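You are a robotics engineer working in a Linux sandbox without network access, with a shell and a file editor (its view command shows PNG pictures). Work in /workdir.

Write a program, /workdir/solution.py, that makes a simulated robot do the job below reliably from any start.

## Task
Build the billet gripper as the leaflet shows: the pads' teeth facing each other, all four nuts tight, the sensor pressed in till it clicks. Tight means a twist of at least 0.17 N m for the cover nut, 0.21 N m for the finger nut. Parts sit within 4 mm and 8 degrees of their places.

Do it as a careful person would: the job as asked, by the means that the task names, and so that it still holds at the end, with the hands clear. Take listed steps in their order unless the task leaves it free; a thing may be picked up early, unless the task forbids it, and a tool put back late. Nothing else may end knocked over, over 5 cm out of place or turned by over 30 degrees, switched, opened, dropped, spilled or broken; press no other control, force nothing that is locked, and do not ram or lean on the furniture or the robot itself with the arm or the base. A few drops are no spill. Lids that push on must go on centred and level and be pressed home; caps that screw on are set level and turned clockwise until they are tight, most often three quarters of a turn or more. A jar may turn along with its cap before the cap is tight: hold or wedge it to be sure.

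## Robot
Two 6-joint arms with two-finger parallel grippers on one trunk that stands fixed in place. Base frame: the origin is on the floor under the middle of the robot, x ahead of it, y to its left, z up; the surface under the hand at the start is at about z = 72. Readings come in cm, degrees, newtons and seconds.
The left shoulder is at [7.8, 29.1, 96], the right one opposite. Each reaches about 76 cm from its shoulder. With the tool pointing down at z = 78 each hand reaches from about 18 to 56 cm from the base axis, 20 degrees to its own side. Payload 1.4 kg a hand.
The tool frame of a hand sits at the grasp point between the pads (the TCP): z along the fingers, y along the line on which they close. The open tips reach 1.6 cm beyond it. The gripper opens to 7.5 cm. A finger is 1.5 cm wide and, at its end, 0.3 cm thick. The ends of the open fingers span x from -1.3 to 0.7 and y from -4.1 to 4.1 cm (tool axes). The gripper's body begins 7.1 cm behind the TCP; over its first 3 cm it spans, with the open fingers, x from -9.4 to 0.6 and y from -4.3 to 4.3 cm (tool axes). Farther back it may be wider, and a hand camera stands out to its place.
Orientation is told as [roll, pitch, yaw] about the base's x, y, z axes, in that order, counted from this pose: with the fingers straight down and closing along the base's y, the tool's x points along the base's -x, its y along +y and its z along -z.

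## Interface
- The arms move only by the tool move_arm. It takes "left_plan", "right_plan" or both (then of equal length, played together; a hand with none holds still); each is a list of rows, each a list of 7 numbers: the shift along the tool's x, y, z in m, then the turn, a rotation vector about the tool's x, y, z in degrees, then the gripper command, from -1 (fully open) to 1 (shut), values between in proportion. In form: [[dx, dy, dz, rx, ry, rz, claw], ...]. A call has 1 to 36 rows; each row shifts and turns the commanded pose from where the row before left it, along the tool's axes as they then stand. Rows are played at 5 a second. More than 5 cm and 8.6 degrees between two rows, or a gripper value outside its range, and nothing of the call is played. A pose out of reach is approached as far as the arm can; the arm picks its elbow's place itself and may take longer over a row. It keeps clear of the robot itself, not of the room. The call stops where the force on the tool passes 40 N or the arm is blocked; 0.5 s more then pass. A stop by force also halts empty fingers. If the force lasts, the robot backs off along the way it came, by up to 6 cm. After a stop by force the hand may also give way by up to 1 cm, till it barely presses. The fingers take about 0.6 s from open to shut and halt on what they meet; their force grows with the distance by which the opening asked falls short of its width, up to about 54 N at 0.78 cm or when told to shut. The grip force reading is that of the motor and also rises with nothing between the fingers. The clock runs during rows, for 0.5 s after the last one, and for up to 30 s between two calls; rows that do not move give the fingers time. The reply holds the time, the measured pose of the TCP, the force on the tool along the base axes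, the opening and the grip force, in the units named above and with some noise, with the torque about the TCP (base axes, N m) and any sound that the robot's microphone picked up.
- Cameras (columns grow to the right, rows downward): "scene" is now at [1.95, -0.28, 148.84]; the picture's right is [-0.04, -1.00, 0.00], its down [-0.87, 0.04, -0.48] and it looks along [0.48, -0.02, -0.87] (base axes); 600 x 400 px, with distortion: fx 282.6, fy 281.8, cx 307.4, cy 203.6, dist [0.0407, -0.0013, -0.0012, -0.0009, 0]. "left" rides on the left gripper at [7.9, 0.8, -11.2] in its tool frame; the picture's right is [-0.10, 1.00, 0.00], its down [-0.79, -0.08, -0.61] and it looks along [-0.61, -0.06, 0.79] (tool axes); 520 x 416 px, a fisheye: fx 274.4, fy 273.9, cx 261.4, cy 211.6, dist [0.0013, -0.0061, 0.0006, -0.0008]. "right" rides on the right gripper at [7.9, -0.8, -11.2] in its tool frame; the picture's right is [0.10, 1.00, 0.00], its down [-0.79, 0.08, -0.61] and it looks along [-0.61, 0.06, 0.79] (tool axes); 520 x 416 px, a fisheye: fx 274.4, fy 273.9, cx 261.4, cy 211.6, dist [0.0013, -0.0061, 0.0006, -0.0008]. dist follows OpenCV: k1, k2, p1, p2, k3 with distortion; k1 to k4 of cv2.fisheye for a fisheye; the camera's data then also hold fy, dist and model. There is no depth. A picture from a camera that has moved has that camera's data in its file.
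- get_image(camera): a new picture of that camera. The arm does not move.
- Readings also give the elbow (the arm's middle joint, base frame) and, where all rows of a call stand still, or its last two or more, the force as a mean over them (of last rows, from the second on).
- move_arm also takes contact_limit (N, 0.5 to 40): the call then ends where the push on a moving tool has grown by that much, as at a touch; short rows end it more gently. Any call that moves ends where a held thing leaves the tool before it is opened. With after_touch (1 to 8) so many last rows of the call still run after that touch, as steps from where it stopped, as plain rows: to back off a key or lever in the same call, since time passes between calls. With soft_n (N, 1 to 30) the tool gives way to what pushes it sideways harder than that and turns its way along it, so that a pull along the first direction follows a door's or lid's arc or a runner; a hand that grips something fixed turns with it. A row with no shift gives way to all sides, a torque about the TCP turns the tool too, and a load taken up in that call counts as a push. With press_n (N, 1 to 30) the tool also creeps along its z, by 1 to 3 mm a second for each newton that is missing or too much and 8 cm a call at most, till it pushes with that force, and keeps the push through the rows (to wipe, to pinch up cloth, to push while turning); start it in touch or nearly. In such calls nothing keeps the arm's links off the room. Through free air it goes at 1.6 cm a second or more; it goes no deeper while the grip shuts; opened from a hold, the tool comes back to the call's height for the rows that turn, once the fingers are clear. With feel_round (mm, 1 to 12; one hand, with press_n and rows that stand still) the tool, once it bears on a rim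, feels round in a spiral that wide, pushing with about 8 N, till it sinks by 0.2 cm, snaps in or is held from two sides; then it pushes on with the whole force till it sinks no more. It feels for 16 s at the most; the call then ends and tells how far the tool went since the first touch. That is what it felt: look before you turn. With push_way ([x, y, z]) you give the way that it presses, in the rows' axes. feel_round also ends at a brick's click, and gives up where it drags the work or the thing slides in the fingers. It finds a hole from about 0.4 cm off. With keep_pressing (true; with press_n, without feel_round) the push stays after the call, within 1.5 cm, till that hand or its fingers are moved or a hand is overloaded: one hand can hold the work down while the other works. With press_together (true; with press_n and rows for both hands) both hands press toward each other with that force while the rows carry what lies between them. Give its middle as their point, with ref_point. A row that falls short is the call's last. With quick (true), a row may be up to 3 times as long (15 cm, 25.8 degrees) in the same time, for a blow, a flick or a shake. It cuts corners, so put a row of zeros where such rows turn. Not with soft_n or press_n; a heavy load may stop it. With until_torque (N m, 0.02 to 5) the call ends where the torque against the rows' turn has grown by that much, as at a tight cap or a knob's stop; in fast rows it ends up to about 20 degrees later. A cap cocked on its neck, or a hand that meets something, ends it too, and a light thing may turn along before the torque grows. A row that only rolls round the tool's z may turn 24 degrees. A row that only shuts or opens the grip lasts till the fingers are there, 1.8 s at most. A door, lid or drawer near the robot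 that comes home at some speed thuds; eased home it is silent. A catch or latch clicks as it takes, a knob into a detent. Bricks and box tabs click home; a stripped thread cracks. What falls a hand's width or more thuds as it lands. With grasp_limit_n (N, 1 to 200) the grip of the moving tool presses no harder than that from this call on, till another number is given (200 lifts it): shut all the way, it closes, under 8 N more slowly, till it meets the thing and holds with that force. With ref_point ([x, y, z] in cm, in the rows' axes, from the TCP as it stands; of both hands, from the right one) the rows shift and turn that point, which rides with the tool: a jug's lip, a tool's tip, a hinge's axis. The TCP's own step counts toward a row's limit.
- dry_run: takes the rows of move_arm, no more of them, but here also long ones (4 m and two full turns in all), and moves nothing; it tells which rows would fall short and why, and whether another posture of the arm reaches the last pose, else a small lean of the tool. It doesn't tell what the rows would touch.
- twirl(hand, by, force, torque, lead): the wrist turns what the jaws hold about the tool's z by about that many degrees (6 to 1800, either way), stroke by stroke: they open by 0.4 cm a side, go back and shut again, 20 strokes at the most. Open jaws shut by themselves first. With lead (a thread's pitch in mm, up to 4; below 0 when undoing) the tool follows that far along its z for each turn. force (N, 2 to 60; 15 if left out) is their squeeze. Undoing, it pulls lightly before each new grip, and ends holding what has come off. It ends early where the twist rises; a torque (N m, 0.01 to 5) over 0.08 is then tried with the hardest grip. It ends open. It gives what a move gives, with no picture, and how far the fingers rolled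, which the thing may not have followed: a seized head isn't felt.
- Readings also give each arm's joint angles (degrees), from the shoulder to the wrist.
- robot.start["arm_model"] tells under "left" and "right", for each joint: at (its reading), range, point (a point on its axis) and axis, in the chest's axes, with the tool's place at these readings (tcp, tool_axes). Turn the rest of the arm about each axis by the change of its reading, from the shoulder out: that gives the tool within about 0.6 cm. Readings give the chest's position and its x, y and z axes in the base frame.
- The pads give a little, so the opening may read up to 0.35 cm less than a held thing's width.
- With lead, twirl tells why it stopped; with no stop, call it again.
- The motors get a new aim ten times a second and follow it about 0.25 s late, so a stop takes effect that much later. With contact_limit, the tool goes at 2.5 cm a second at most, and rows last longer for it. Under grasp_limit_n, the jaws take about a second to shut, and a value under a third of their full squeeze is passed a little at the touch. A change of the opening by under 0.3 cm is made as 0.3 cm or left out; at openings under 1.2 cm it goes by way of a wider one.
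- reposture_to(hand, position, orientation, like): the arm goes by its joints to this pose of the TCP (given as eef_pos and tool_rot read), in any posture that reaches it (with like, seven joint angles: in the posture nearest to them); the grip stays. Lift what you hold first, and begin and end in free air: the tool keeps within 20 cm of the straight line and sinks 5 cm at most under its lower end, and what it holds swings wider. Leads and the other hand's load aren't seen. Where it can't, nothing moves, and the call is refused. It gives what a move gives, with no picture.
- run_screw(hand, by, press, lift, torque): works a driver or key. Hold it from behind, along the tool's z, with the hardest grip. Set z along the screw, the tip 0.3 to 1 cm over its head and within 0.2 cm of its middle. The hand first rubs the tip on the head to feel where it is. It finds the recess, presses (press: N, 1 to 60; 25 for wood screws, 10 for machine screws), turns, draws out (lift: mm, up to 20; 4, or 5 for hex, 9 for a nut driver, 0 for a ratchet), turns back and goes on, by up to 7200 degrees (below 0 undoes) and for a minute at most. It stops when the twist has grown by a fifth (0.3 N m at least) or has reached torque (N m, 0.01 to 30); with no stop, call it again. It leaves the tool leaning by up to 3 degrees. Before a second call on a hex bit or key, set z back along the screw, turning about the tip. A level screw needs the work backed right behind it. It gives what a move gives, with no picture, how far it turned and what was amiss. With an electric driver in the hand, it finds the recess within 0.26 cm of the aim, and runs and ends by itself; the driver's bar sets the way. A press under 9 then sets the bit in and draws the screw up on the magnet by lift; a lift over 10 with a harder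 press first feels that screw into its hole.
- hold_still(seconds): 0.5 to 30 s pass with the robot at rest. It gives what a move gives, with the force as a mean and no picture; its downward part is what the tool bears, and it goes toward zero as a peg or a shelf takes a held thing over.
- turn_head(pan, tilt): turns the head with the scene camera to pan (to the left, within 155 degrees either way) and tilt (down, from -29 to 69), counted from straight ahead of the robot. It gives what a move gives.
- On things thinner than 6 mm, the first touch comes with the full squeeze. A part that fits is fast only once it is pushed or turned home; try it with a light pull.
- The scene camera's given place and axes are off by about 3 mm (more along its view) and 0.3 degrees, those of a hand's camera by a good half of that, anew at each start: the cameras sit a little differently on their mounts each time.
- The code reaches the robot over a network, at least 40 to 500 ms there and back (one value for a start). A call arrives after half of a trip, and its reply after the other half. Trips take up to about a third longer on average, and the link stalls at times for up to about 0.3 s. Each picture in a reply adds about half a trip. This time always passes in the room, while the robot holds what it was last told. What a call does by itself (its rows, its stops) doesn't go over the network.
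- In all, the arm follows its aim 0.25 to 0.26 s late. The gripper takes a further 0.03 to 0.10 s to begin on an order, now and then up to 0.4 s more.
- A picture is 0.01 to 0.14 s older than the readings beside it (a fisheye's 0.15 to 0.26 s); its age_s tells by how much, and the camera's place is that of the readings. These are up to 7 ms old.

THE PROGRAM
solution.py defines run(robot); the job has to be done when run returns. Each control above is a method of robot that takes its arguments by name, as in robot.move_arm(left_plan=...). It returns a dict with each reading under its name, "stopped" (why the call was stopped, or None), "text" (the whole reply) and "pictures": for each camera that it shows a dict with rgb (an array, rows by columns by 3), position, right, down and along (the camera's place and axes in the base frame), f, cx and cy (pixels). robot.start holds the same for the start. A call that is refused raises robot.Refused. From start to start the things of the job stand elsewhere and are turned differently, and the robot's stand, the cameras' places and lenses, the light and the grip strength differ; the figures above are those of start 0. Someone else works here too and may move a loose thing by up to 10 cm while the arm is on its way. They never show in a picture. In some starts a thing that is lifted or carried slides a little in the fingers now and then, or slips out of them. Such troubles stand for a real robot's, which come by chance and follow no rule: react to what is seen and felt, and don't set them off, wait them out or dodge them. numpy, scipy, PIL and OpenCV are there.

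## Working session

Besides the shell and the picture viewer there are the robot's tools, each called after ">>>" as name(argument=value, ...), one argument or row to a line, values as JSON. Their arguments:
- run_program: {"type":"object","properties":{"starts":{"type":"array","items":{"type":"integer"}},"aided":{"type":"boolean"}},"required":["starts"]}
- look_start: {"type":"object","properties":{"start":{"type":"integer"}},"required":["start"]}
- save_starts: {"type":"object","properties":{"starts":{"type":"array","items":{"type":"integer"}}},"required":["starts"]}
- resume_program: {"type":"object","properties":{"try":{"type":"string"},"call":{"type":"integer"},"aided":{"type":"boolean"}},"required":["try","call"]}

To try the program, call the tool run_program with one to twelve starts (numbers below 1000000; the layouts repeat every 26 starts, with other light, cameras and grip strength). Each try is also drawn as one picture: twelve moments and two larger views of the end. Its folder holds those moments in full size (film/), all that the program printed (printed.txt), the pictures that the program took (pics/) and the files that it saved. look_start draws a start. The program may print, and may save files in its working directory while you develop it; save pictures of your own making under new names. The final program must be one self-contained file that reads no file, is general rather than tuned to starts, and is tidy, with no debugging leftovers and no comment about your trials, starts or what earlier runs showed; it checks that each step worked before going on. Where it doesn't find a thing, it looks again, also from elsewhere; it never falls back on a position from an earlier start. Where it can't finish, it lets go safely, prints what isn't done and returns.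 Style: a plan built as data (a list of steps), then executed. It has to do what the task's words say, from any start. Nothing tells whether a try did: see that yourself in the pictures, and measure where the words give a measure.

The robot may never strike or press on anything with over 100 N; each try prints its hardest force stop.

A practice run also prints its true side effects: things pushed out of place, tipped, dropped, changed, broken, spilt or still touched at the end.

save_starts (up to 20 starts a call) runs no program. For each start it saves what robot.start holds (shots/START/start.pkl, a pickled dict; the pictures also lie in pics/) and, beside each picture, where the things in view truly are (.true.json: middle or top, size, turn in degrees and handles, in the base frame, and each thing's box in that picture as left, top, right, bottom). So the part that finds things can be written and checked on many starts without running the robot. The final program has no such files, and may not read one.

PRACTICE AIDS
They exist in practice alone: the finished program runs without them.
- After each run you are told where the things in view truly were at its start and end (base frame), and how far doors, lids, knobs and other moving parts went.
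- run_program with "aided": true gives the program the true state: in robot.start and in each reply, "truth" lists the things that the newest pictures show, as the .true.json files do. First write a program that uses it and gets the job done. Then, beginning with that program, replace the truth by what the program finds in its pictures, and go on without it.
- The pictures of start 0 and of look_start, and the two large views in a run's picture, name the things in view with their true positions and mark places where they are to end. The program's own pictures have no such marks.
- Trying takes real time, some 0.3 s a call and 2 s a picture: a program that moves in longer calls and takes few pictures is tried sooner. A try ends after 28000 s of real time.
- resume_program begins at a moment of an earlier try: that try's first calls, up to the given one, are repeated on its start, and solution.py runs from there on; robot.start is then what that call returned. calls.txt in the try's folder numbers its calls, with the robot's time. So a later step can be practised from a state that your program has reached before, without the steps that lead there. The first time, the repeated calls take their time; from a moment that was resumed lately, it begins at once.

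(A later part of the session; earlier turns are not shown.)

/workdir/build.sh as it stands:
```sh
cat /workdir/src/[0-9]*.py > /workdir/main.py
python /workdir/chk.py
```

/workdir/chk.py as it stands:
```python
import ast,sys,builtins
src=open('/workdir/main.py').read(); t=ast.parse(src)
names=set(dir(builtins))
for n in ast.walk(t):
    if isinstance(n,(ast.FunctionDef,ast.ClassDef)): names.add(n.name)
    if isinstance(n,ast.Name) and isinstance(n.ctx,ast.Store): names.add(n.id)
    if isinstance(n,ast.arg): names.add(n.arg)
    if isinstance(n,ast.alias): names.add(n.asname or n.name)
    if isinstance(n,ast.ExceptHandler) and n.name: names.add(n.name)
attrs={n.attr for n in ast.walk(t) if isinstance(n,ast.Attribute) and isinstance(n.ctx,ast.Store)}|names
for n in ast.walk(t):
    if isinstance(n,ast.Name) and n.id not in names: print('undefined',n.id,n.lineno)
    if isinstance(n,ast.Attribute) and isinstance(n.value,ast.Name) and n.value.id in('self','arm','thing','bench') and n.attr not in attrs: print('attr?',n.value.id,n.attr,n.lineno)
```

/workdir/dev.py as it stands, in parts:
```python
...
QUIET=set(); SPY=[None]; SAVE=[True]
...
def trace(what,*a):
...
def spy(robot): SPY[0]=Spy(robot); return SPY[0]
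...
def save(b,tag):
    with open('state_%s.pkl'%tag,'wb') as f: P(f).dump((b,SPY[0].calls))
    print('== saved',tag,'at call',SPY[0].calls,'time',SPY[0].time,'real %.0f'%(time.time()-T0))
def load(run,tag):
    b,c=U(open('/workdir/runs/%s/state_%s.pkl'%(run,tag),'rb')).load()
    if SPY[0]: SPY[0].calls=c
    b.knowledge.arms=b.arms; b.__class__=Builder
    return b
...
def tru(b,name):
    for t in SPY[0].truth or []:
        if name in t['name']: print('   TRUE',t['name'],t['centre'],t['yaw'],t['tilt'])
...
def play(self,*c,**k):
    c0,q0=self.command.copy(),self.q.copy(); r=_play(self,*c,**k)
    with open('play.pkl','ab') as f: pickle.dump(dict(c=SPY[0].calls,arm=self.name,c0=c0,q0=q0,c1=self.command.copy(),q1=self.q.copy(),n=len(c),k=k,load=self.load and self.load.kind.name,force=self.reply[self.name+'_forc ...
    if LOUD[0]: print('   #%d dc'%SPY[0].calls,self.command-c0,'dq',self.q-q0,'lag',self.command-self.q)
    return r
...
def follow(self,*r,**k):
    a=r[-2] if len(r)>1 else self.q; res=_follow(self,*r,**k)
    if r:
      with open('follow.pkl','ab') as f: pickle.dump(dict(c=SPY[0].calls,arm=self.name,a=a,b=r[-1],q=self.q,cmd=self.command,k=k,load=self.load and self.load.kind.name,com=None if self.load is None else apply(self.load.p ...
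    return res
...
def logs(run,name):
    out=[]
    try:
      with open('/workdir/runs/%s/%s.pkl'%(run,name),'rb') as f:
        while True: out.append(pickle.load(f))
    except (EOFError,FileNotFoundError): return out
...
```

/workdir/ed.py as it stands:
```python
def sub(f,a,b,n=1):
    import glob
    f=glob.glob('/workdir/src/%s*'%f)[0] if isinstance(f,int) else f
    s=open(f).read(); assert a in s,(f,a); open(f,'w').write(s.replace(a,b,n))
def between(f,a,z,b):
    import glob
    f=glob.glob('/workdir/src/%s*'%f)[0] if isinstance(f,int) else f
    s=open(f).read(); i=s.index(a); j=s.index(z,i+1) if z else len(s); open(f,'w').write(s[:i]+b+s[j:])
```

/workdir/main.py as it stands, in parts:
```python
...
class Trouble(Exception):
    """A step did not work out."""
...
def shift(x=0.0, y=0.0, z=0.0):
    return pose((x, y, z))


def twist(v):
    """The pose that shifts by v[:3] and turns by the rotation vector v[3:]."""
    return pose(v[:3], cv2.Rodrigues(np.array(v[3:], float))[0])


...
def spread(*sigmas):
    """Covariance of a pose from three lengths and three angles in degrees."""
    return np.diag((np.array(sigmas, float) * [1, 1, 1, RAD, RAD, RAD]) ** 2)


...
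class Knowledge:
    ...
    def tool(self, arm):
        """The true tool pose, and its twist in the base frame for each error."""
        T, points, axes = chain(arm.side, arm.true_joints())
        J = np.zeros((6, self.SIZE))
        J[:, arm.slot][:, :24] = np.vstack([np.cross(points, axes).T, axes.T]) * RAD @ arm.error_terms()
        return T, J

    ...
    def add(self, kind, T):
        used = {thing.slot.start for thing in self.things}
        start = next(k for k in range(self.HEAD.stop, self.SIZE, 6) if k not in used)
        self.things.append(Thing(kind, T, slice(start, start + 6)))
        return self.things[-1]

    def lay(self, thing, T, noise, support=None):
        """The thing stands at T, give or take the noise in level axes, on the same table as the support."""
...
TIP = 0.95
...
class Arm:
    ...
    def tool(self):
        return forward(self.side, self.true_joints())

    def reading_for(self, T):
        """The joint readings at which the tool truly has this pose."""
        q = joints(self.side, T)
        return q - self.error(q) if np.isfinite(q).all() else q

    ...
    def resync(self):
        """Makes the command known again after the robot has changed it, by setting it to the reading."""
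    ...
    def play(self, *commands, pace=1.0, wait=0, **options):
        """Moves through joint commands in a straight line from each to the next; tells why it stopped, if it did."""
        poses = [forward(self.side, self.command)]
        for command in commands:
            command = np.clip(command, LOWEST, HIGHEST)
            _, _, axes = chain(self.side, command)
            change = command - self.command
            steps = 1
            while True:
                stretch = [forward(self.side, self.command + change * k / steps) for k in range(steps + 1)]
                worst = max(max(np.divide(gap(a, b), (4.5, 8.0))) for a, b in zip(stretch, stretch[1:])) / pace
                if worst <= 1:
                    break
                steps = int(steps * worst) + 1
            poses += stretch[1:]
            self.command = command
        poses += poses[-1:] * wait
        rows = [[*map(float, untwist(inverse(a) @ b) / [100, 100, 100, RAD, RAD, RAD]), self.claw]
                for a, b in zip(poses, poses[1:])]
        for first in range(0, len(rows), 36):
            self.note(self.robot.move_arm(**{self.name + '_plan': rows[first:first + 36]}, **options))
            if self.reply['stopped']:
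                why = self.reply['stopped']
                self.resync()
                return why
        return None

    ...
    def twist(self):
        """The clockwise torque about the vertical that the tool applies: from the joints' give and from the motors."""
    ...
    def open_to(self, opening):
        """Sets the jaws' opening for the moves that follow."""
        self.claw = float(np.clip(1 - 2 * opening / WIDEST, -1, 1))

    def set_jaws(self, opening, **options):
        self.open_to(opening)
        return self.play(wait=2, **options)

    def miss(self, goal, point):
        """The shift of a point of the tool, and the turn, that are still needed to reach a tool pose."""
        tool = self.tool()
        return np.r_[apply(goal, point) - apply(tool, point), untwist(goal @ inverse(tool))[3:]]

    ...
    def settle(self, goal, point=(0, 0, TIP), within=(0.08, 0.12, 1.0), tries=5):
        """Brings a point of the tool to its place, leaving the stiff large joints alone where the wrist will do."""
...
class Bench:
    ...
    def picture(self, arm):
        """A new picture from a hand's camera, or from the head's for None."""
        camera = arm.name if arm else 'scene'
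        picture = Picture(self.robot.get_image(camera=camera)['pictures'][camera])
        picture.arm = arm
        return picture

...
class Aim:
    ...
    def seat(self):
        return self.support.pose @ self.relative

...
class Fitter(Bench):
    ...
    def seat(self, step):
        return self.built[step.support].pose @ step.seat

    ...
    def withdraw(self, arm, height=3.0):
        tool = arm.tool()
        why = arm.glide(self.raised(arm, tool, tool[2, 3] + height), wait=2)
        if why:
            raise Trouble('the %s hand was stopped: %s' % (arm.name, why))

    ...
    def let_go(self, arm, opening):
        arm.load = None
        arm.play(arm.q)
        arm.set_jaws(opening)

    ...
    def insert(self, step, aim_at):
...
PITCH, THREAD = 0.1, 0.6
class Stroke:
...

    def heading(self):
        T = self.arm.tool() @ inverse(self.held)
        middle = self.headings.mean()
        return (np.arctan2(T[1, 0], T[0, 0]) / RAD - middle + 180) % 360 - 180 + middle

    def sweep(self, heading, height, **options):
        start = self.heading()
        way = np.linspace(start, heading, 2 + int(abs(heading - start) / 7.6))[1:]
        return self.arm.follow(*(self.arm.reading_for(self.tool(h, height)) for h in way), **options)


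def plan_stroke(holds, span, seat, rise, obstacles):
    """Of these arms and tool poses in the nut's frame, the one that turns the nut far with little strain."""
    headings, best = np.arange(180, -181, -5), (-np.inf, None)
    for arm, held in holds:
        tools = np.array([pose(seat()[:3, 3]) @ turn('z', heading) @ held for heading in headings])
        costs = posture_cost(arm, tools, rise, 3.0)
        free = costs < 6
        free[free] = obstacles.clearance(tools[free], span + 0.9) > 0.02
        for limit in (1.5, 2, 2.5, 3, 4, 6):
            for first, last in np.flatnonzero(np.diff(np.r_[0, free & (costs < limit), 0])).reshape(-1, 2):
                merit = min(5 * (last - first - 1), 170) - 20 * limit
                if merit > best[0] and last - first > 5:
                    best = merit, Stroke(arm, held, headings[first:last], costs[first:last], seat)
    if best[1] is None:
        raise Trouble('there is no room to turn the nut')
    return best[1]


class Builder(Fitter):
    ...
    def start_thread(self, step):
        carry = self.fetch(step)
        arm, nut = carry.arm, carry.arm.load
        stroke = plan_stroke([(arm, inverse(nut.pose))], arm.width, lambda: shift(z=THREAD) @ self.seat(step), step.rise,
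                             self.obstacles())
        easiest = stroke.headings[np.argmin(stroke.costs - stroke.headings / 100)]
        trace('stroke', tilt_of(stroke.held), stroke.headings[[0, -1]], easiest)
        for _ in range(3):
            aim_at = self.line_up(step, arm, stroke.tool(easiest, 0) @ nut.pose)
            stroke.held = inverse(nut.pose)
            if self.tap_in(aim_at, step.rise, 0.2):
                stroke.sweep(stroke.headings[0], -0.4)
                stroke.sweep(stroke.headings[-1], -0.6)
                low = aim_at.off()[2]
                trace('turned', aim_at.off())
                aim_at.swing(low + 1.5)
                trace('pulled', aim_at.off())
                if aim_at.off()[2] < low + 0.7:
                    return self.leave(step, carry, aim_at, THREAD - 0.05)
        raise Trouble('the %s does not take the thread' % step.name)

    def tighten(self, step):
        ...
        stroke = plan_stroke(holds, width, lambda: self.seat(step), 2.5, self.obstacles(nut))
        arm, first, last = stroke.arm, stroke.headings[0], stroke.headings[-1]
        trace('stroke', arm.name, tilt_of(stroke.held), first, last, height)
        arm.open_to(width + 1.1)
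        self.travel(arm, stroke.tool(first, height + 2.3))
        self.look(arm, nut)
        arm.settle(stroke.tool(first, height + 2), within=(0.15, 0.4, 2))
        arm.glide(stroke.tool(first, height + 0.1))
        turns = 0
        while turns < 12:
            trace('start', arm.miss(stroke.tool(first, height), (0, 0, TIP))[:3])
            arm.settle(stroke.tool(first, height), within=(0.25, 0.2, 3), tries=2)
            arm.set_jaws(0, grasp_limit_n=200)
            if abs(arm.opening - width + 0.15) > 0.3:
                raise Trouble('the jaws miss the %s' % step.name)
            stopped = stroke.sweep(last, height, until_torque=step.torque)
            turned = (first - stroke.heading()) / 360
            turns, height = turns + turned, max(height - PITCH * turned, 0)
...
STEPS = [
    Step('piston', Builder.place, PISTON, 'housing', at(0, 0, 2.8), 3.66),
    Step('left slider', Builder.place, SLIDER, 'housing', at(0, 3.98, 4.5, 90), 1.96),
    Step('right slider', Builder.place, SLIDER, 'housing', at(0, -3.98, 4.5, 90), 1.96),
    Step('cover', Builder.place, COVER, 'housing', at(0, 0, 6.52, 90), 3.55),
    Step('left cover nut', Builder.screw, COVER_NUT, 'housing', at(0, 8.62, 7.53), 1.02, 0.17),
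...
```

```bash
cd /workdir && cat > t12.py <<'E'
from dev import *
import sys
R=[]
for run in sys.argv[1:]:
  last={}
  for f in logs(run,'follow'):
    d=f['b']-f['a']; res=f['b']-f['q']
    ok=np.abs(d)>1
    if any(k in f['by'] for k in ('travel','withdraw','line_up')):
        r=np.where(ok,res,np.nan)
        if f['arm'] in last: R.append((last[f['arm']],r))
        last[f['arm']]=r
        print(f['c'],f['arm'][0],f['by'][:18].ljust(18),str(f['load'])[:6].ljust(6),r,'q3 %.0f'%f['q'][2])
R=np.array(R)
for j in range(6):
    m=np.isfinite(R[:,:,j]).all(1); a,b=R[m,0,j],R[m,1,j]; print(j,m.sum(),'rms %.2f'%b.std(),'mean %.2f'%b.mean(),'corr %.2f'%np.corrcoef(a,b)[0,1])
E
python t12.py 017_start0 023_start0
```

```text
219 l travel/inspect     None   [  nan  0.35 -0.59 -0.02   nan   nan] q3 118
221 l travel/pick        None   [  nan  0.43 -1.06  0.42   nan   nan] q3 128
230 l glide/withdraw     cover  [  nan -0.02   nan  0.44   nan   nan] q3 128
232 l travel/line_up     cover  [-0.05 -0.42  0.37 -0.6   0.07 -0.08] q3 63
234 l glide/line_up      cover  [  nan   nan -0.37 -0.04   nan   nan] q3 66
245 l glide/withdraw     None   [ nan  nan 0.12 0.06  nan  nan] q3 48
247 r travel/park        None   [-0.52 -0.67  0.51 -0.23 -0.32 -0.47] q3 87
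248 l travel/tighten     None   [  nan -0.42  0.15 -0.29 -0.18 -0.28] q3 40
496 l glide/withdraw     None   [ nan  nan 0.16 0.03  nan  nan] q3 42
498 r travel/inspect     None   [  nan -1.07  1.05 -0.3    nan   nan] q3 57
500 r travel/pick        None   [  nan -1.69  1.27 -0.5    nan   nan] q3 58
512 r glide/withdraw     cover  [  nan -2.19   nan -0.81   nan   nan] q3 56
514 l travel/park        None   [-0.18  0.11 -0.15  0.11  0.02 -0.3 ] q3 88
515 r travel/line_up     cover  [ 0.39 -1.45  0.88 -0.64 -0.15  0.39] q3 89
517 l travel/call_witnes None   [  nan -0.    0.28 -0.78   nan   nan] q3 112
519 r glide/line_up      cover  [  nan   nan  0.71 -0.5    nan   nan] q3 90
631 r glide/withdraw     None   [  nan   nan  1.1  -1.06   nan   nan] q3 53
633 l travel/park        None   [ 0.22  0.3  -0.16 -0.01 -0.04  0.02] q3 88
634 r travel/tighten     None   [ nan  nan 0.85 0.16  nan  nan] q3 49
759 r glide/withdraw     None   [  nan   nan -0.11  0.12   nan   nan] q3 50
0 0 rms nan mean nan corr nan
1 9 rms 0.89 mean -0.68 corr 0.89
2 14 rms 0.63 mean 0.27 corr 0.70
3 18 rms 0.43 mean -0.23 corr 0.19
4 0 rms nan mean nan corr nan
5 0 rms nan mean nan corr nan
numpy/_core/_methods.py:222: RuntimeWarning: Degrees of freedom <= 0 for slice
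  ret = _var(a, axis=axis, dtype=dtype, out=out, ddof=ddof,
numpy/_core/_methods.py:180: RuntimeWarning: invalid value encountered in divide
  arrmean = um.true_divide(arrmean, div, out=arrmean,
numpy/_core/_methods.py:214: RuntimeWarning: invalid value encountered in scalar divide
  ret = ret.dtype.type(ret / rcount)
/workdir/t12.py:16: RuntimeWarning: Mean of empty slice.
  m=np.isfinite(R[:,:,j]).all(1); a,b=R[m,0,j],R[m,1,j]; print(j,m.sum(),'rms %.2f'%b.std(),'mean %.2f'%b.mean(),'corr %.2f'%np.corrcoef(a,b)[0,1])
numpy/_core/_methods.py:144: RuntimeWarning: invalid value encountered in scalar divide
  ret = ret.dtype.type(ret / rcount)
numpy/lib/_function_base_impl.py:571: RuntimeWarning: Mean of empty slice.
  avg = a.mean(axis, **keepdims_kw)
numpy/_core/_methods.py:136: RuntimeWarning: invalid value encountered in divide
  ret = um.true_divide(
numpy/lib/_function_base_impl.py:3057: RuntimeWarning: Degrees of freedom <= 0 for slice
  c = cov(x, y, rowvar, dtype=dtype)
numpy/lib/_function_base_impl.py:2914: RuntimeWarning: divide by zero encountered in divide
  c *= np.true_divide(1, fact)
numpy/lib/_function_base_impl.py:2914: RuntimeWarning: invalid value encountered in multiply
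  c *= np.true_divide(1, fact)
```

```bash
cd /workdir && python - <<'E'
from ed import *
sub(4,'''                why = self.reply['stopped']
                self.resync()
''','''                why = self.reply['stopped']
                for arm in self.knowledge.arms:
                    arm.resync()
''')
between(8,"        turns = 0\n",None,'''        for _ in range(int(10 * 360 / (first - last))):
            trace('start', arm.miss(stroke.tool(first, height), (0, 0, TIP))[:3])
            arm.settle(stroke.tool(first, height), within=(0.3, 0.2, 3), tries=2)
            arm.set_jaws(0, grasp_limit_n=35)
            if abs(arm.opening - width + 0.15) > 0.3:
                raise Trouble('the jaws miss the %s' % step.name)
            heading = first
            while heading > last and arm.twist() < step.torque + 0.2:
                snug = heading < first and arm.twist() > 0.2
                if snug:
                    arm.set_jaws(0, grasp_limit_n=200)
                angle = min(heading - last, 4 if snug else max(30, 360 * (height - 0.06) / PITCH))
                stroke.sweep(heading, heading - angle, height)
                heading, height = heading - angle, max(height - PITCH * angle / 360, 0)
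                trace('stroke', heading, height * 10, arm.opening, arm.twist(), arm.reply[arm.name + '_torque'], arm.miss(stroke.tool(heading, height), (0, 0, TIP))[:3])
            tight = arm.twist() >= step.torque + 0.2
            self.let_go(arm, width + 1.1)
            self.knowledge.lay(nut, shift(z=0 if tight else height) @ self.seat(step), spread(0.05, 0.05, 0.1, 0.2, 0.2, 1),
                               self.built[step.support])
            if tight:
                return self.withdraw(arm)
            stroke.sweep(last, first, height)
        raise Trouble('the %s does not get tight' % step.name)
''')
between(8,"    def heading(self):","\n\ndef plan_stroke",'''    def sweep(self, start, end, height):
        way = np.linspace(start, end, 2 + int(abs(end - start) / 7.6))[1:]
        why = self.arm.follow(*(self.arm.reading_for(self.tool(heading, height)) for heading in way))
        if why:
            raise Trouble('the %s hand was stopped: %s' % (self.arm.name, why))
''')
sub(8,'''                stroke.sweep(stroke.headings[0], -0.4)
                stroke.sweep(stroke.headings[-1], -0.6)
''','''                stroke.sweep(easiest, stroke.headings[0], -0.4)
                stroke.sweep(*stroke.headings[[0, -1]], -0.6)
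''')
sub(4,'''    def set_jaws(self, opening, **options):
        self.open_to(opening)
        return self.play(wait=2, **options)''','''    def set_jaws(self, opening, grasp_limit_n=200):
        self.open_to(opening)
        return self.play(wait=2, grasp_limit_n=grasp_limit_n)''')
E
sh build.sh
cat > solution.py <<'E'
import sys; sys.path.insert(0,'/workdir')
from dev import *
def run(robot):
    robot=spy(robot); b=load('017_start0','4'); QUIET.add('housing')
    for k in (4,5,6,7):
        s=STEPS[k]; s.action(b,s); b.picture(None); tru(b,s.kind.name); save(b,str(k+1))
E
```

```text
(no output)
```

>>> resume_program(
  try="017_start0",
  call=218,
  aided=true,
)

```text
start 0: the program ran to its end; ended at 931 s after 349 calls; force stops 0; side effects: none; picture: runs/024_start0/film.png
truly, at the start (base frame, cm): wedge piston middle [43.3, 30.2, 75.4], turned 148.0 degrees; cover plate middle [57.0, 30.2, 72.5], turned -58.0 degrees; jaw slider middle [47.1, -27.3, 74.8], turned -29.0 degrees; gripper finger middle [39.0, 17.6, 72.8], turned 94.0 degrees; toothed pad middle [33.6, -4.4, 72.8], turned -162.0 degrees; jaw slider middle [72.5, -29.4, 74.8], turned -133.0 degrees; gripper finger middle [40.1, 24.7, 72.8], turned -99.0 degrees; toothed pad middle [56.7, -36.6, 72.8], turned -154.0 degrees; cover nut middle [62.9, -18.6, 72.7], turned 8.0 degrees; finger nut middle [29.8, -33.5, 72.7], turned 145.0 degrees; cover nut middle [34.5, 11.5, 72.7], turned -35.0 degrees; finger nut middle [35.8, -32.0, 72.7], turned 116.0 degrees; jaw sensor middle [28.8, -19.5, 72.8], turned -141.0 degrees; short billet middle [39.8, -57.5, 73.6], turned -87.0 degrees; short billet middle [39.8, -66.0, 73.6], turned -94.0 degrees; short billet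 middle [52.8, -57.5, 73.6], turned 88.0 degrees
truly, at the end (base frame, cm): wedge piston middle [50.9, -1.0, 78.2], turned 118.0 degrees; cover plate middle [50.8, -1.0, 79.1], turned -90.0 degrees; jaw slider middle [50.8, 3.0, 79.4], turned -90.0 degrees; gripper finger middle [54.8, 3.0, 80.3], turned 90.0 degrees; toothed pad middle [33.6, -4.4, 72.8], turned -162.0 degrees; jaw slider middle [50.8, -5.0, 79.4], turned -90.0 degrees; gripper finger middle [54.8, -4.9, 80.4], turned 91.0 degrees; toothed pad middle [56.7, -36.6, 72.8], turned -154.0 degrees; cover nut middle [50.8, -9.6, 80.3], turned 15.0 degrees; finger nut middle [29.8, -33.5, 72.7], turned 145.0 degrees; cover nut middle [50.8, 7.6, 80.3], turned -13.0 degrees; finger nut middle [35.8, -32.0, 72.7], turned 116.0 degrees; jaw sensor middle [28.8, -19.5, 72.8], turned -141.0 degrees; leaflet middle [80.4, -1.4, 85.3], turned -92.0 degrees
0.2 ]
  #505 l sees finger q0.50 n177 blur 1.8 surprise 4.2
   TRUE gripper finger [54.8, 3.0, 80.3] 90.0 7
   TRUE gripper finger [40.1, 24.7, 72.8] -99.0 0
   TRUE finger nut [29.8, -33.5, 72.7] 145.0 0
   TRUE finger nut [35.8, -32.0, 72.7] 116.0 0
== saved 7 at call 506 time 850.0 real 222
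#506 carry right finger left 3.84 relay Grip(point=(0, 3.96, 0.95), across=90, width=2.78, cost=0, skew=0, short=0) 10.0 10.0
  #508 l sees finger q0.74 n234 blur 11.5 surprise 1.5
  #510 l sees finger q0.75 n245 blur 0.9 surprise 1.0
  #516 l sees finger q0.75 n251 blur 0.7 surprise 3.5
#520 pick miss [ 0.17 -0.05  0.11 -1.13 -0.51 -0.13]
#521 closed 2.74 2.78
  #523 l sees housing q0.77 n206 blur 0.7 surprise 4.4
  #523 l sees finger(held) q0.73 n237 blur 1.8 surprise 1.6
  #525 l sees finger(held) q0.74 n237 blur 0.6 surprise 2.5
#530 carry right finger right 0.54 final Grip(point=(0, 3.96, 0.95), across=90, width=2.78, cost=0, skew=0, short=0) 25.0 24.89
  #533 r sees finger q0.65 n254 blur 11.5 surprise 0.7
  #535 r sees housing q0.74 n179 blur 1.1 surprise 3.7
  #535 r sees finger q0.71 n186 blur 0.8 surprise 1.0
  #537 r sees finger q0.71 n187 blur 0.5 surprise 1.1
#541 pick miss [ 0.14  0.07 -0.04 -0.29 -0.93 -0.31]
#542 closed 2.74 2.78
  #544 r sees finger(held) q0.68 n158 blur 1.3 surprise 2.1
  #546 r sees slider q0.69 n45 blur 0.8 surprise 1.8
  #546 r sees finger(held) q0.68 n158 blur 0.5 surprise 0.9
#546 hover [ 0.13 -0.12  3.44  0.35  0.51 -0.28]
  #548 l sees slider q0.60 n29 blur 0.8 surprise 0.7
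  #548 l sees finger(held) q0.67 n132 blur 0.6 surprise 2.5
#548 witness [ 0.08 -0.17  3.51  0.27  0.52 -0.47]
#549 lower [ 0.34  0.02  3.63  0.26 -0.16  0.47]
  #550 r sees housing q0.71 n300 blur 0.7 surprise 4.5
  #550 r sees slider q0.66 n51 blur 0.9 surprise 2.3
  #550 r sees finger(held) q0.67 n158 blur 0.4 surprise 0.8
#550 own [ 0.38 -0.05  3.63  0.27 -0.21  0.11]
  #551 l sees slider q0.59 n27 blur 0.7 surprise 1.8
  #551 l sees finger(held) q0.68 n132 blur 0.3 surprise 0.8
#551 witness [ 0.36 -0.06  3.65  0.16 -0.25  0.01]
#561 tap [0. 0.] [-0.09  0.01 -0.24] [-0.23  0.1   0.15] [-0.54 -0.08  1.4  -0.13  2.47  0.15]
#562 down [ 0.05 -0.08  0.05  0.17  0.8   0.14]
  #566 r sees finger q0.58 n208 blur 1.7 surprise 3.7
   TRUE gripper finger [54.8, 3.0, 80.3] 90.0 7
   TRUE gripper finger [54.8, -4.9, 80.4] 91.0 4
   TRUE finger nut [29.8, -33.5, 72.7] 145.0 0
   TRUE finger nut [35.8, -32.0, 72.7] 116.0 0
== saved 8 at call 567 time 930.8 real 266
```

```bash
cd /workdir && grep -v -e 'move_arm' runs/024_start0/printed.txt | cut -c1-150 | grep -v ' sees ' | head -135 | tail -122; ls runs/024_start0 runs/024_start0/film
```

```text
#250 turned [   0.     -0.25    0.65    0.26   -0.8  -124.45]
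#251 pulled [   0.03   -0.12    0.57    0.3    -0.69 -124.22]
#255 stroke left 10.0 70 -125 0.56
#261 start [ 0.18  0.06 -0.08]
#263 stroke -125 5.01 2.24 0.09 [-0.04, 0.12, 0.11] [-0.16 -0.13 -0.13]
#266 start [ 0.16  0.39 -0.07]
#269 stroke -125 4.47 2.3 0.06 [-0.01, 0.09, 0.05] [-0.14 -0.08  0.02]
#272 start [0.2  0.41 0.15]
#275 stroke -125 3.93 2.26 0.06 [-0.07, -0.01, 0.05] [-0.12 -0.06 -0.02]
#278 start [0.23 0.38 0.22]
#281 stroke -125 3.38 2.3 0.06 [-0.1, 0.01, 0.04] [-0.07 -0.07  0.01]
#284 start [0.14 0.6  0.  ]
#288 stroke -125 2.84 2.26 0.07 [-0.07, -0.02, 0.04] [-0.06  0.    0.14]
#291 start [0.24 0.5  0.33]
#295 stroke -125 2.3 2.3 0.08 [-0.1, -0.16, 0.06] [-0.01  0.04  0.22]
#298 start [-0.03  0.61  0.03]
#302 stroke -125 1.76 2.26 0.12 [-0.08, -0.05, 0.08] [-0.13 -0.04  0.13]
#305 start [-0.03  0.6   0.1 ]
#309 stroke -125 1.22 2.28 0.06 [-0.13, -0.27, 0.06] [0.05 0.06 0.27]
#312 start [0.3  0.63 0.44]
#316 stroke -125 0.68 2.28 0.09 [-0.15, -0.13, 0.07] [-0.03  0.16  0.24]
#319 start [0.2  0.63 0.48]
#323 stroke 40 0.59 2.26 0.1 [-0.05, -0.19, 0.04] [-0.05  0.15  0.25]
#324 stroke 10 0.51 2.26 0.1 [0.08, 0.04, 0.08] [-0.08  0.17  0.27]
#325 stroke -20 0.43 2.24 0.1 [0.08, 0.02, 0.09] [-0.07  0.22  0.26]
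#326 stroke -50 0.34 2.24 0.1 [0.05, -0.15, 0.09] [-0.05  0.26  0.25]
#327 stroke -80 0.26 2.24 0.12 [0.02, -0.11, 0.06] [0.01 0.31 0.28]
#328 stroke -110 0.18 2.24 0.1 [0.01, -0.23, 0.05] [0.07 0.25 0.28]
#329 stroke -125 0.13 2.24 0.1 [-0.05, -0.02, 0.09] [0.04 0.21 0.23]
#332 start [0.06 0.66 0.17]
#336 stroke 40 0.05 2.3 0.11 [0.11, -0.03, 0.09] [0.04 0.23 0.24]
#337 stroke 10 0 2.3 0.16 [-0.14, 0.05, 0.11] [0.1  0.18 0.31]
#338 stroke -20 0 2.26 0.23 [-0.05, 0.02, 0.18] [-0.03  0.17  0.27]
#340 stroke -24 0 2.23 0.31 [0.03, 0.05, 0.3] [-0.09  0.2   0.23]
#342 stroke -28 0 2.23 0.34 [0.15, -0.03, 0.32] [-0.1   0.2   0.27]
#344 stroke -32 0 2.23 0.38 [-0.06, -0.07, 0.31] [-0.07  0.21  0.31]
   TRUE cover nut [62.9, -18.6, 72.7] 8.0 0
   TRUE cover nut [50.8, 7.6, 80.3] -13.0 0
== saved 5 at call 348 time 551.3 real 103
#348 carry right cover nut right 0.7 final Grip(point=(0, 0, 1.05), across=0, width=2.4, cost=0, skew=0, short=0) 30.0 29.98
#358 pick miss [ 0.18  0.03  0.25  0.42 -0.66 -0.01]
#359 closed 2.28 2.4
#361 stroke 29.41 [105 -60] 50
#363 hover [ 0.1  -0.38  1.92 -0.34  0.64 -0.54]
#364 witness [ 0.13 -0.34  1.88 -0.44  0.72 -0.53]
#365 lower [ 0.06 -0.3   1.36 -0.15  0.3  -0.36]
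#366 own [ 0.06 -0.3   1.37 -0.2   0.39 -0.37]
#367 witness [ 0.06 -0.29  1.36 -0.27  0.42 -0.37]
#373 tap [0. 0.] [-0.    0.03  0.03] [-0.01  0.14  0.19] [-0.14  0.09  0.6  -0.32  1.2   0.19]
#375 turned [   0.21   -0.32    0.55   -0.5    -0.35 -104.93]
#376 pulled [   0.08   -0.35    0.55   -0.68   -0.32 -104.83]
#380 stroke right 10.0 135 -85 0.52
#387 start [-0.31 -0.17 -0.26]
#391 stroke -85 4.61 2.24 0.07 [-0.03, -0.04, 0.08] [0.02 0.21 0.63]
#394 start [-0.04  0.22  0.36]
#398 stroke -85 4.0 2.3 0.07 [-0.06, -0.04, 0.07] [-0.01  0.07  0.21]
#401 start [-0.02  0.38  0.56]
#405 stroke -85 3.39 2.28 0.07 [-0.08, -0.01, 0.07] [-0.05 -0.05 -0.04]
#408 start [-0.25  0.26 -0.  ]
#410 stroke -85 2.78 2.24 0.09 [-0.06, -0.01, 0.07] [ 0.06 -0.36  0.05]
#413 start [-0.13  0.23 -0.04]
#415 stroke -85 2.17 2.3 0.06 [-0.04, 0.03, 0.06] [ 0.13 -0.35 -0.01]
#418 start [-0.18  0.25  0.12]
#420 stroke -85 1.56 2.3 0.08 [-0.06, -0.08, 0.07] [ 0.08 -0.32  0.12]
#423 start [-0.16  0.44  0.14]
#426 stroke -85 0.95 2.26 0.1 [-0.01, -0.18, 0.09] [-0.02  0.02  0.08]
#429 start [-0.18  0.27  0.46]
#433 stroke 10.43 0.6 2.28 0.08 [0.04, 0.0, 0.05] [0.06 0.08 0.27]
#434 stroke -19.57 0.52 2.28 0.11 [0.08, -0.02, 0.09] [0.07 0.01 0.28]
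#435 stroke -49.57 0.43 2.28 0.09 [0.23, -0.15, 0.04] [ 0.05 -0.03  0.28]
#436 stroke -79.57 0.35 2.28 0.1 [0.0, -0.1, 0.09] [ 0.08 -0.05  0.33]
#437 stroke -85.0 0.33 2.28 0.1 [-0.08, 0.06, 0.05] [-0.06  0.02  0.23]
#440 start [-0.17  0.37  0.23]
#444 stroke 105 0.25 2.3 0.11 [0.07, -0.18, 0.03] [-0.1   0.15  0.14]
#445 stroke 75 0.17 2.3 0.14 [0.01, 0.13, 0.09] [-0.09  0.11  0.11]
#446 stroke 45 0.08 2.3 0.09 [0.01, -0.04, 0.05] [-0.01  0.08  0.13]
#447 stroke 15 0.0 2.3 0.13 [-0.05, 0.06, 0.1] [-0.03  0.04  0.08]
#448 stroke -15 0 2.3 0.06 [-0.03, -0.13, -0.02] [-0.01  0.02  0.15]
#449 stroke -45 0 2.3 0.11 [-0.01, -0.01, 0.11] [-0.03  0.03  0.12]
#450 stroke -75 0 2.3 0.09 [-0.07, 0.08, 0.07] [-0.04  0.07  0.12]
#451 stroke -85 0 2.3 0.09 [-0.07, -0.07, 0.09] [-0.    0.1   0.16]
#454 start [-0.01  0.4   0.48]
#458 stroke 105 0 2.28 0.17 [0.1, -0.02, 0.09] [-0.09  0.1   0.15]
#459 stroke 75 0 2.3 0.39 [0.03, 0.11, 0.34] [-0.07 -0.09  0.15]
   TRUE cover nut [50.8, -9.6, 80.3] 15.0 0
   TRUE cover nut [50.8, 7.6, 80.3] -13.0 0
== saved 6 at call 463 time 795.9 real 193
#463 carry left finger left 0.76 final Grip(point=(0, 3.96, 0.95), across=90, width=2.78, cost=0, skew=0, short=0) 25.0 25.12
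#475 pick miss [ 0.01  0.01  0.07 -1.12 -0.26 -0.52]
#476 closed 2.74 2.78
#481 hover [ 0.04 -0.09  3.42  0.45  0.24  0.31]
#483 witness [ 0.05 -0.14  3.43  0.4   0.13  0.34]
#484 lower [ 0.3  -0.33  3.45 -0.06 -0.39  0.14]
#485 own [ 0.31 -0.33  3.46 -0.15 -0.4  -0.04]
#486 witness [ 0.31 -0.33  3.46 -0.15 -0.49  0.01]
#491 tap [0. 0.] [ 0.03 -0.02  0.23] [-0.15  0.02  0.11] [-0.43  0.21  1.44  2.11  1.8   0.11]
#492 down [ 0.09 -0.09  1.34  0.75 -0.14  0.04]
#500 tap [0. 0.] [-0.02 -0.08  0.02] [ 0.22 -0.1   0.37] [-0.11  0.11  0.14  1.6   0.99  0.37]
#501 down [-0.   -0.06  0.12  0.94  0.32  0.2 ]
   TRUE gripper finger [54.8, 3.0, 80.3] 90.0 7
   TRUE gripper finger [40.1, 24.7, 72.8] -99.0 0
   TRUE finger nut [29.8, -33.5, 72.7] 145.0 0
   TRUE finger nut [35.8, -32.0, 72.7] 116.0 0
== saved 7 at call 506 time 850.0 real 222
#506 carry right finger left 3.84 relay Grip(point=(0, 3.96, 0.95), across=90, width=2.78, cost=0, skew=0, short=0) 10.0 10.0
#520 pick miss [ 0.17 -0.05  0.11 -1.13 -0.51 -0.13]
#521 closed 2.74 2.78
#530 carry right finger right 0.54 final Grip(point=(0, 3.96, 0.95), across=90, width=2.78, cost=0, skew=0, short=0) 25.0 24.89
#541 pick miss [ 0.14  0.07 -0.04 -0.29 -0.93 -0.31]
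#542 closed 2.74 2.78
#546 hover [ 0.13 -0.12  3.44  0.35  0.51 -0.28]
#548 witness [ 0.08 -0.17  3.51  0.27  0.52 -0.47]
#549 lower [ 0.34  0.02  3.63  0.26 -0.16  0.47]
#550 own [ 0.38 -0.05  3.63  0.27 -0.21  0.11]
#551 witness [ 0.36 -0.06  3.65  0.16 -0.25  0.01]
#561 tap [0. 0.] [-0.09  0.01 -0.24] [-0.23  0.1   0.15] [-0.54 -0.08  1.4  -0.13  2.47  0.15]
#562 down [ 0.05 -0.08  0.05  0.17  0.8   0.14]
   TRUE gripper finger [54.8, 3.0, 80.3] 90.0 7
   TRUE gripper finger [54.8, -4.9, 80.4] 91.0 4
   TRUE finger nut [29.8, -33.5, 72.7] 145.0 0
   TRUE finger nut [35.8, -32.0, 72.7] 116.0 0
== saved 8 at call 567 time 930.8 real 266
runs/024_start0:
calls.txt
film
film.png
follow.pkl
m
meas.pkl
pics
play.pkl
printed.txt
solution.py
state_5.pkl
state_6.pkl
state_7.pkl
state_8.pkl

runs/024_start0/film:
00_296s.png
01_332s.png
02_373s.png
03_422s.png
04_474s.png
05_533s.png
06_617s.png
07_690s.png
08_766s.png
09_839s.png
10_897s.png
11_931s.png
```

View /workdir/runs/024_start0/film.png

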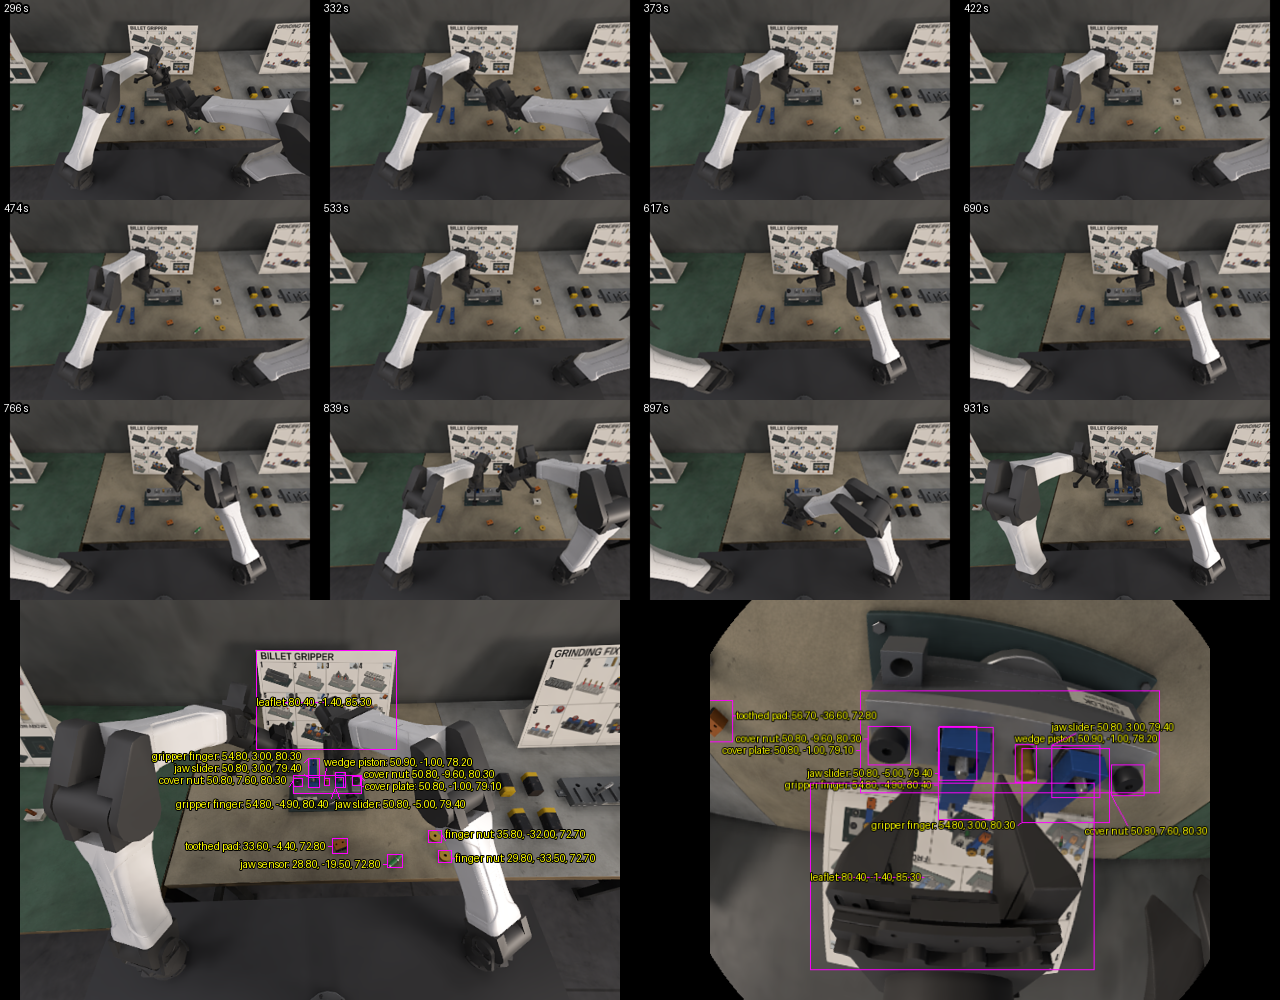

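```bash
cd /workdir && python -c "
from dev import *
for f in logs('024_start0','follow'):
  if 255<f['c']<470 and 'sweep' in f['by'] and np.abs(f['q'][5])>90: print(f['c'],f['arm'][0],'q',f['q'].round(0),'d',f['b']-f['a'],'res',f['b']-f['q'],'lag',f['cmd']-f['q'])
" | cut -c1-220 | awk 'NR%3!=0' | head -30; cat runs/024_start0/calls.txt | sed -n '40,52p' | cut -c1-120
```

```text
263 l q [ 27.  62.  45.  75.  79. -94.] d [-0.01  0.02 -0.02  1.34  0.07 -7.63] res [ 0.21  0.14 -0.16  0.25  0.04 -0.29] lag [ 0.2   0.2  -0.2   0.65  0.13 -0.67]
266 l q [25. 62. 45. 75. 99. 98.] d [ 0.    0.02 -0.03  1.34 -0.03  7.62] res [-0.39  0.    0.16 -0.1   0.21  0.11] lag [-0.38  0.05  0.12  0.3   0.16  0.49]
272 l q [25. 62. 45. 75. 99. 98.] d [ 0.    0.02 -0.03  1.34 -0.03  7.62] res [-0.47 -0.17 -0.01  0.1   0.03  0.01] lag [-0.46 -0.12 -0.05  0.5  -0.01  0.39]
275 l q [ 27.  62.  45.  75.  80. -94.] d [-0.01  0.02 -0.02  1.34  0.07 -7.63] res [ 0.05 -0.27  0.46 -0.11 -0.23 -0.38] lag [ 0.04 -0.21  0.43  0.29 -0.14 -0.76]
281 l q [ 27.  62.  45.  75.  80. -94.] d [-0.01  0.02 -0.02  1.34  0.07 -7.63] res [ 0.01 -0.25  0.36 -0.11 -0.34 -0.4 ] lag [ 0.   -0.2   0.32  0.29 -0.24 -0.78]
284 l q [25. 63. 45. 75. 99. 99.] d [ 0.    0.02 -0.02  1.34 -0.03  7.62] res [-0.64 -0.53  1.04 -0.54  0.02 -0.25] lag [-0.63 -0.48  1.   -0.14 -0.02  0.13]
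291 l q [25. 63. 45. 75. 99. 98.] d [ 0.    0.02 -0.02  1.34 -0.03  7.62] res [-0.55 -0.62  0.51 -0.17  0.16 -0.1 ] lag [-0.55 -0.57  0.47  0.23  0.12  0.28]
295 l q [ 27.  63.  44.  76.  80. -93.] d [-0.01  0.02 -0.02  1.34  0.07 -7.63] res [-0.09 -1.02  1.39 -0.73 -0.25 -0.63] lag [-0.1  -0.96  1.35 -0.33 -0.15 -1.01]
302 l q [ 27.  63.  44.  75.  80. -93.] d [-0.01  0.02 -0.02  1.34  0.07 -7.63] res [-0.04 -0.87  1.3  -0.52 -0.52 -0.94] lag [-0.05 -0.82  1.26 -0.12 -0.43 -1.32]
305 l q [25. 63. 44. 75. 99. 99.] d [ 0.    0.02 -0.02  1.34 -0.03  7.62] res [-0.55 -0.99  1.74 -0.67  0.01 -0.25] lag [-0.55 -0.94  1.7  -0.27 -0.03  0.13]
312 l q [ 25.  64.  44.  76. 100.  99.] d [ 0.    0.02 -0.02  1.34 -0.03  7.62] res [-0.79 -1.5   1.99 -1.33 -0.15 -0.73] lag [-0.78 -1.44  1.95 -0.93 -0.19 -0.35]
316 l q [ 27.  64.  44.  76.  80. -93.] d [-0.01  0.02 -0.02  1.34  0.07 -7.63] res [-0.21 -1.45  2.18 -1.16 -0.35 -0.75] lag [-0.22 -1.39  2.14 -0.76 -0.25 -1.13]
329 l q [ 28.  63.  44.  75.  80. -93.] d [-0.01  0.02 -0.02  1.34  0.07 -7.63] res [-0.25 -1.13  1.71 -0.93 -0.14 -0.69] lag [-0.26 -1.08  1.67 -0.53 -0.05 -1.07]
332 l q [25. 64. 44. 75. 99. 99.] d [ 0.    0.02 -0.02  1.34 -0.03  7.62] res [-0.67 -1.37  2.32 -1.21 -0.04 -0.42] lag [-0.67 -1.32  2.28 -0.81 -0.08 -0.04]
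391 r q [ 23.  59.  52.  73.  99. 109.] d [ 0.05  0.02 -0.01  1.31 -0.32  7.74] res [ 0.11 -1.65  1.7  -1.11 -0.03  0.41] lag [ 0.15 -1.59  1.68 -0.71 -0.41  0.79]
394 r q [  25.   59.   52.   74.   80. -108.] d [-0.05  0.02 -0.01  1.29  0.37 -7.74] res [ 0.21 -1.3   1.73 -1.31  0.05 -0.01] lag [ 0.16 -1.24  1.71 -0.91  0.43 -0.39]
401 r q [  25.   59.   53.   73.   80. -109.] d [-0.05  0.02 -0.01  1.29  0.37 -7.74] res [ 0.29 -1.2   1.08 -0.85 -0.09  0.18] lag [ 0.24 -1.14  1.06 -0.45  0.29 -0.2 ]
405 r q [ 23.  58.  52.  73.  99. 109.] d [ 0.05  0.02 -0.01  1.31 -0.32  7.74] res [-0.04 -0.67  1.27 -0.86  0.01  0.37] lag [-0.   -0.61  1.25 -0.46 -0.37  0.75]
410 r q [ 23.  59.  52.  73.  99. 109.] d [ 0.05  0.02 -0.01  1.31 -0.32  7.74] res [-0.09 -0.9   1.48 -0.88  0.66  0.61] lag [-0.05 -0.85  1.46 -0.48  0.28  0.99]
413 r q [  25.   59.   52.   74.   80. -108.] d [-0.05  0.02 -0.01  1.29  0.37 -7.74] res [ 0.28 -0.93  1.92 -1.59  0.14  0.01] lag [ 0.23 -0.87  1.9  -1.19  0.52 -0.37]
418 r q [  25.   59.   52.   73.   80. -109.] d [-0.05  0.02 -0.01  1.29  0.37 -7.74] res [ 0.37 -0.91  1.53 -1.16  0.25  0.58] lag [ 0.32 -0.86  1.51 -0.76  0.63  0.2 ]
420 r q [ 23.  59.  52.  73.  99. 109.] d [ 0.05  0.02 -0.01  1.31 -0.32  7.74] res [-0.06 -0.96  1.43 -0.88  0.7   0.53] lag [-0.02 -0.9   1.41 -0.48  0.32  0.91]
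426 r q [ 23.  59.  53.  73.  99. 109.] d [ 0.05  0.02 -0.01  1.31 -0.32  7.74] res [ 0.07 -0.83  1.3  -0.89  0.28  0.65] lag [ 0.11 -0.77  1.28 -0.49 -0.1   1.03]
429 r q [  25.   59.   53.   73.   80. -109.] d [-0.05  0.02 -0.01  1.29  0.37 -7.74] res [ 0.33 -1.26  1.43 -0.83  0.11  0.37] lag [ 0.29 -1.2   1.41 -0.43  0.49 -0.01]
437 r q [ 23.  59.  53.  72.  99. 108.] d [ 0.02 -0.94  1.12  0.18 -0.04  6.15] res [ 0.06 -0.79  1.09 -0.52  0.1   0.87] lag [ 0.08 -1.78  1.55 -0.28  0.06  1.25]
440 r q [  25.   59.   53.   73.   80. -109.] d [-0.05  0.02 -0.01  1.29  0.37 -7.74] res [ 0.46 -1.05  1.54 -1.21  0.19  0.5 ] lag [ 0.41 -0.99  1.52 -0.81  0.57  0.12]
451 r q [ 23.  59.  52.  73.  99. 109.] d [ 0.03  0.01 -0.01  0.86 -0.23  5.1 ] res [ 0.06 -1.12  1.83 -1.42  0.06  0.59] lag [ 0.09 -1.08  1.81 -1.02 -0.24  0.97]
454 r q [  25.   59.   53.   73.   80. -109.] d [-0.05  0.02 -0.01  1.29  0.37 -7.74] res [ 0.36 -1.33  1.52 -1.37  0.04  0.49] lag [ 0.31 -1.27  1.5  -0.97  0.42  0.11]
40 77.9 s move_arm
41 77.9 s get_image
42 81.1 s move_arm
43 81.1 s get_image
44 82.5 s move_arm
45 82.6 s get_image
46 83.8 s move_arm
47 84.6 s move_arm
48 85.3 s move_arm
49 86.5 s move_arm
50 88.0 s move_arm
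51 88.1 s get_image
52 93.0 s move_arm
```

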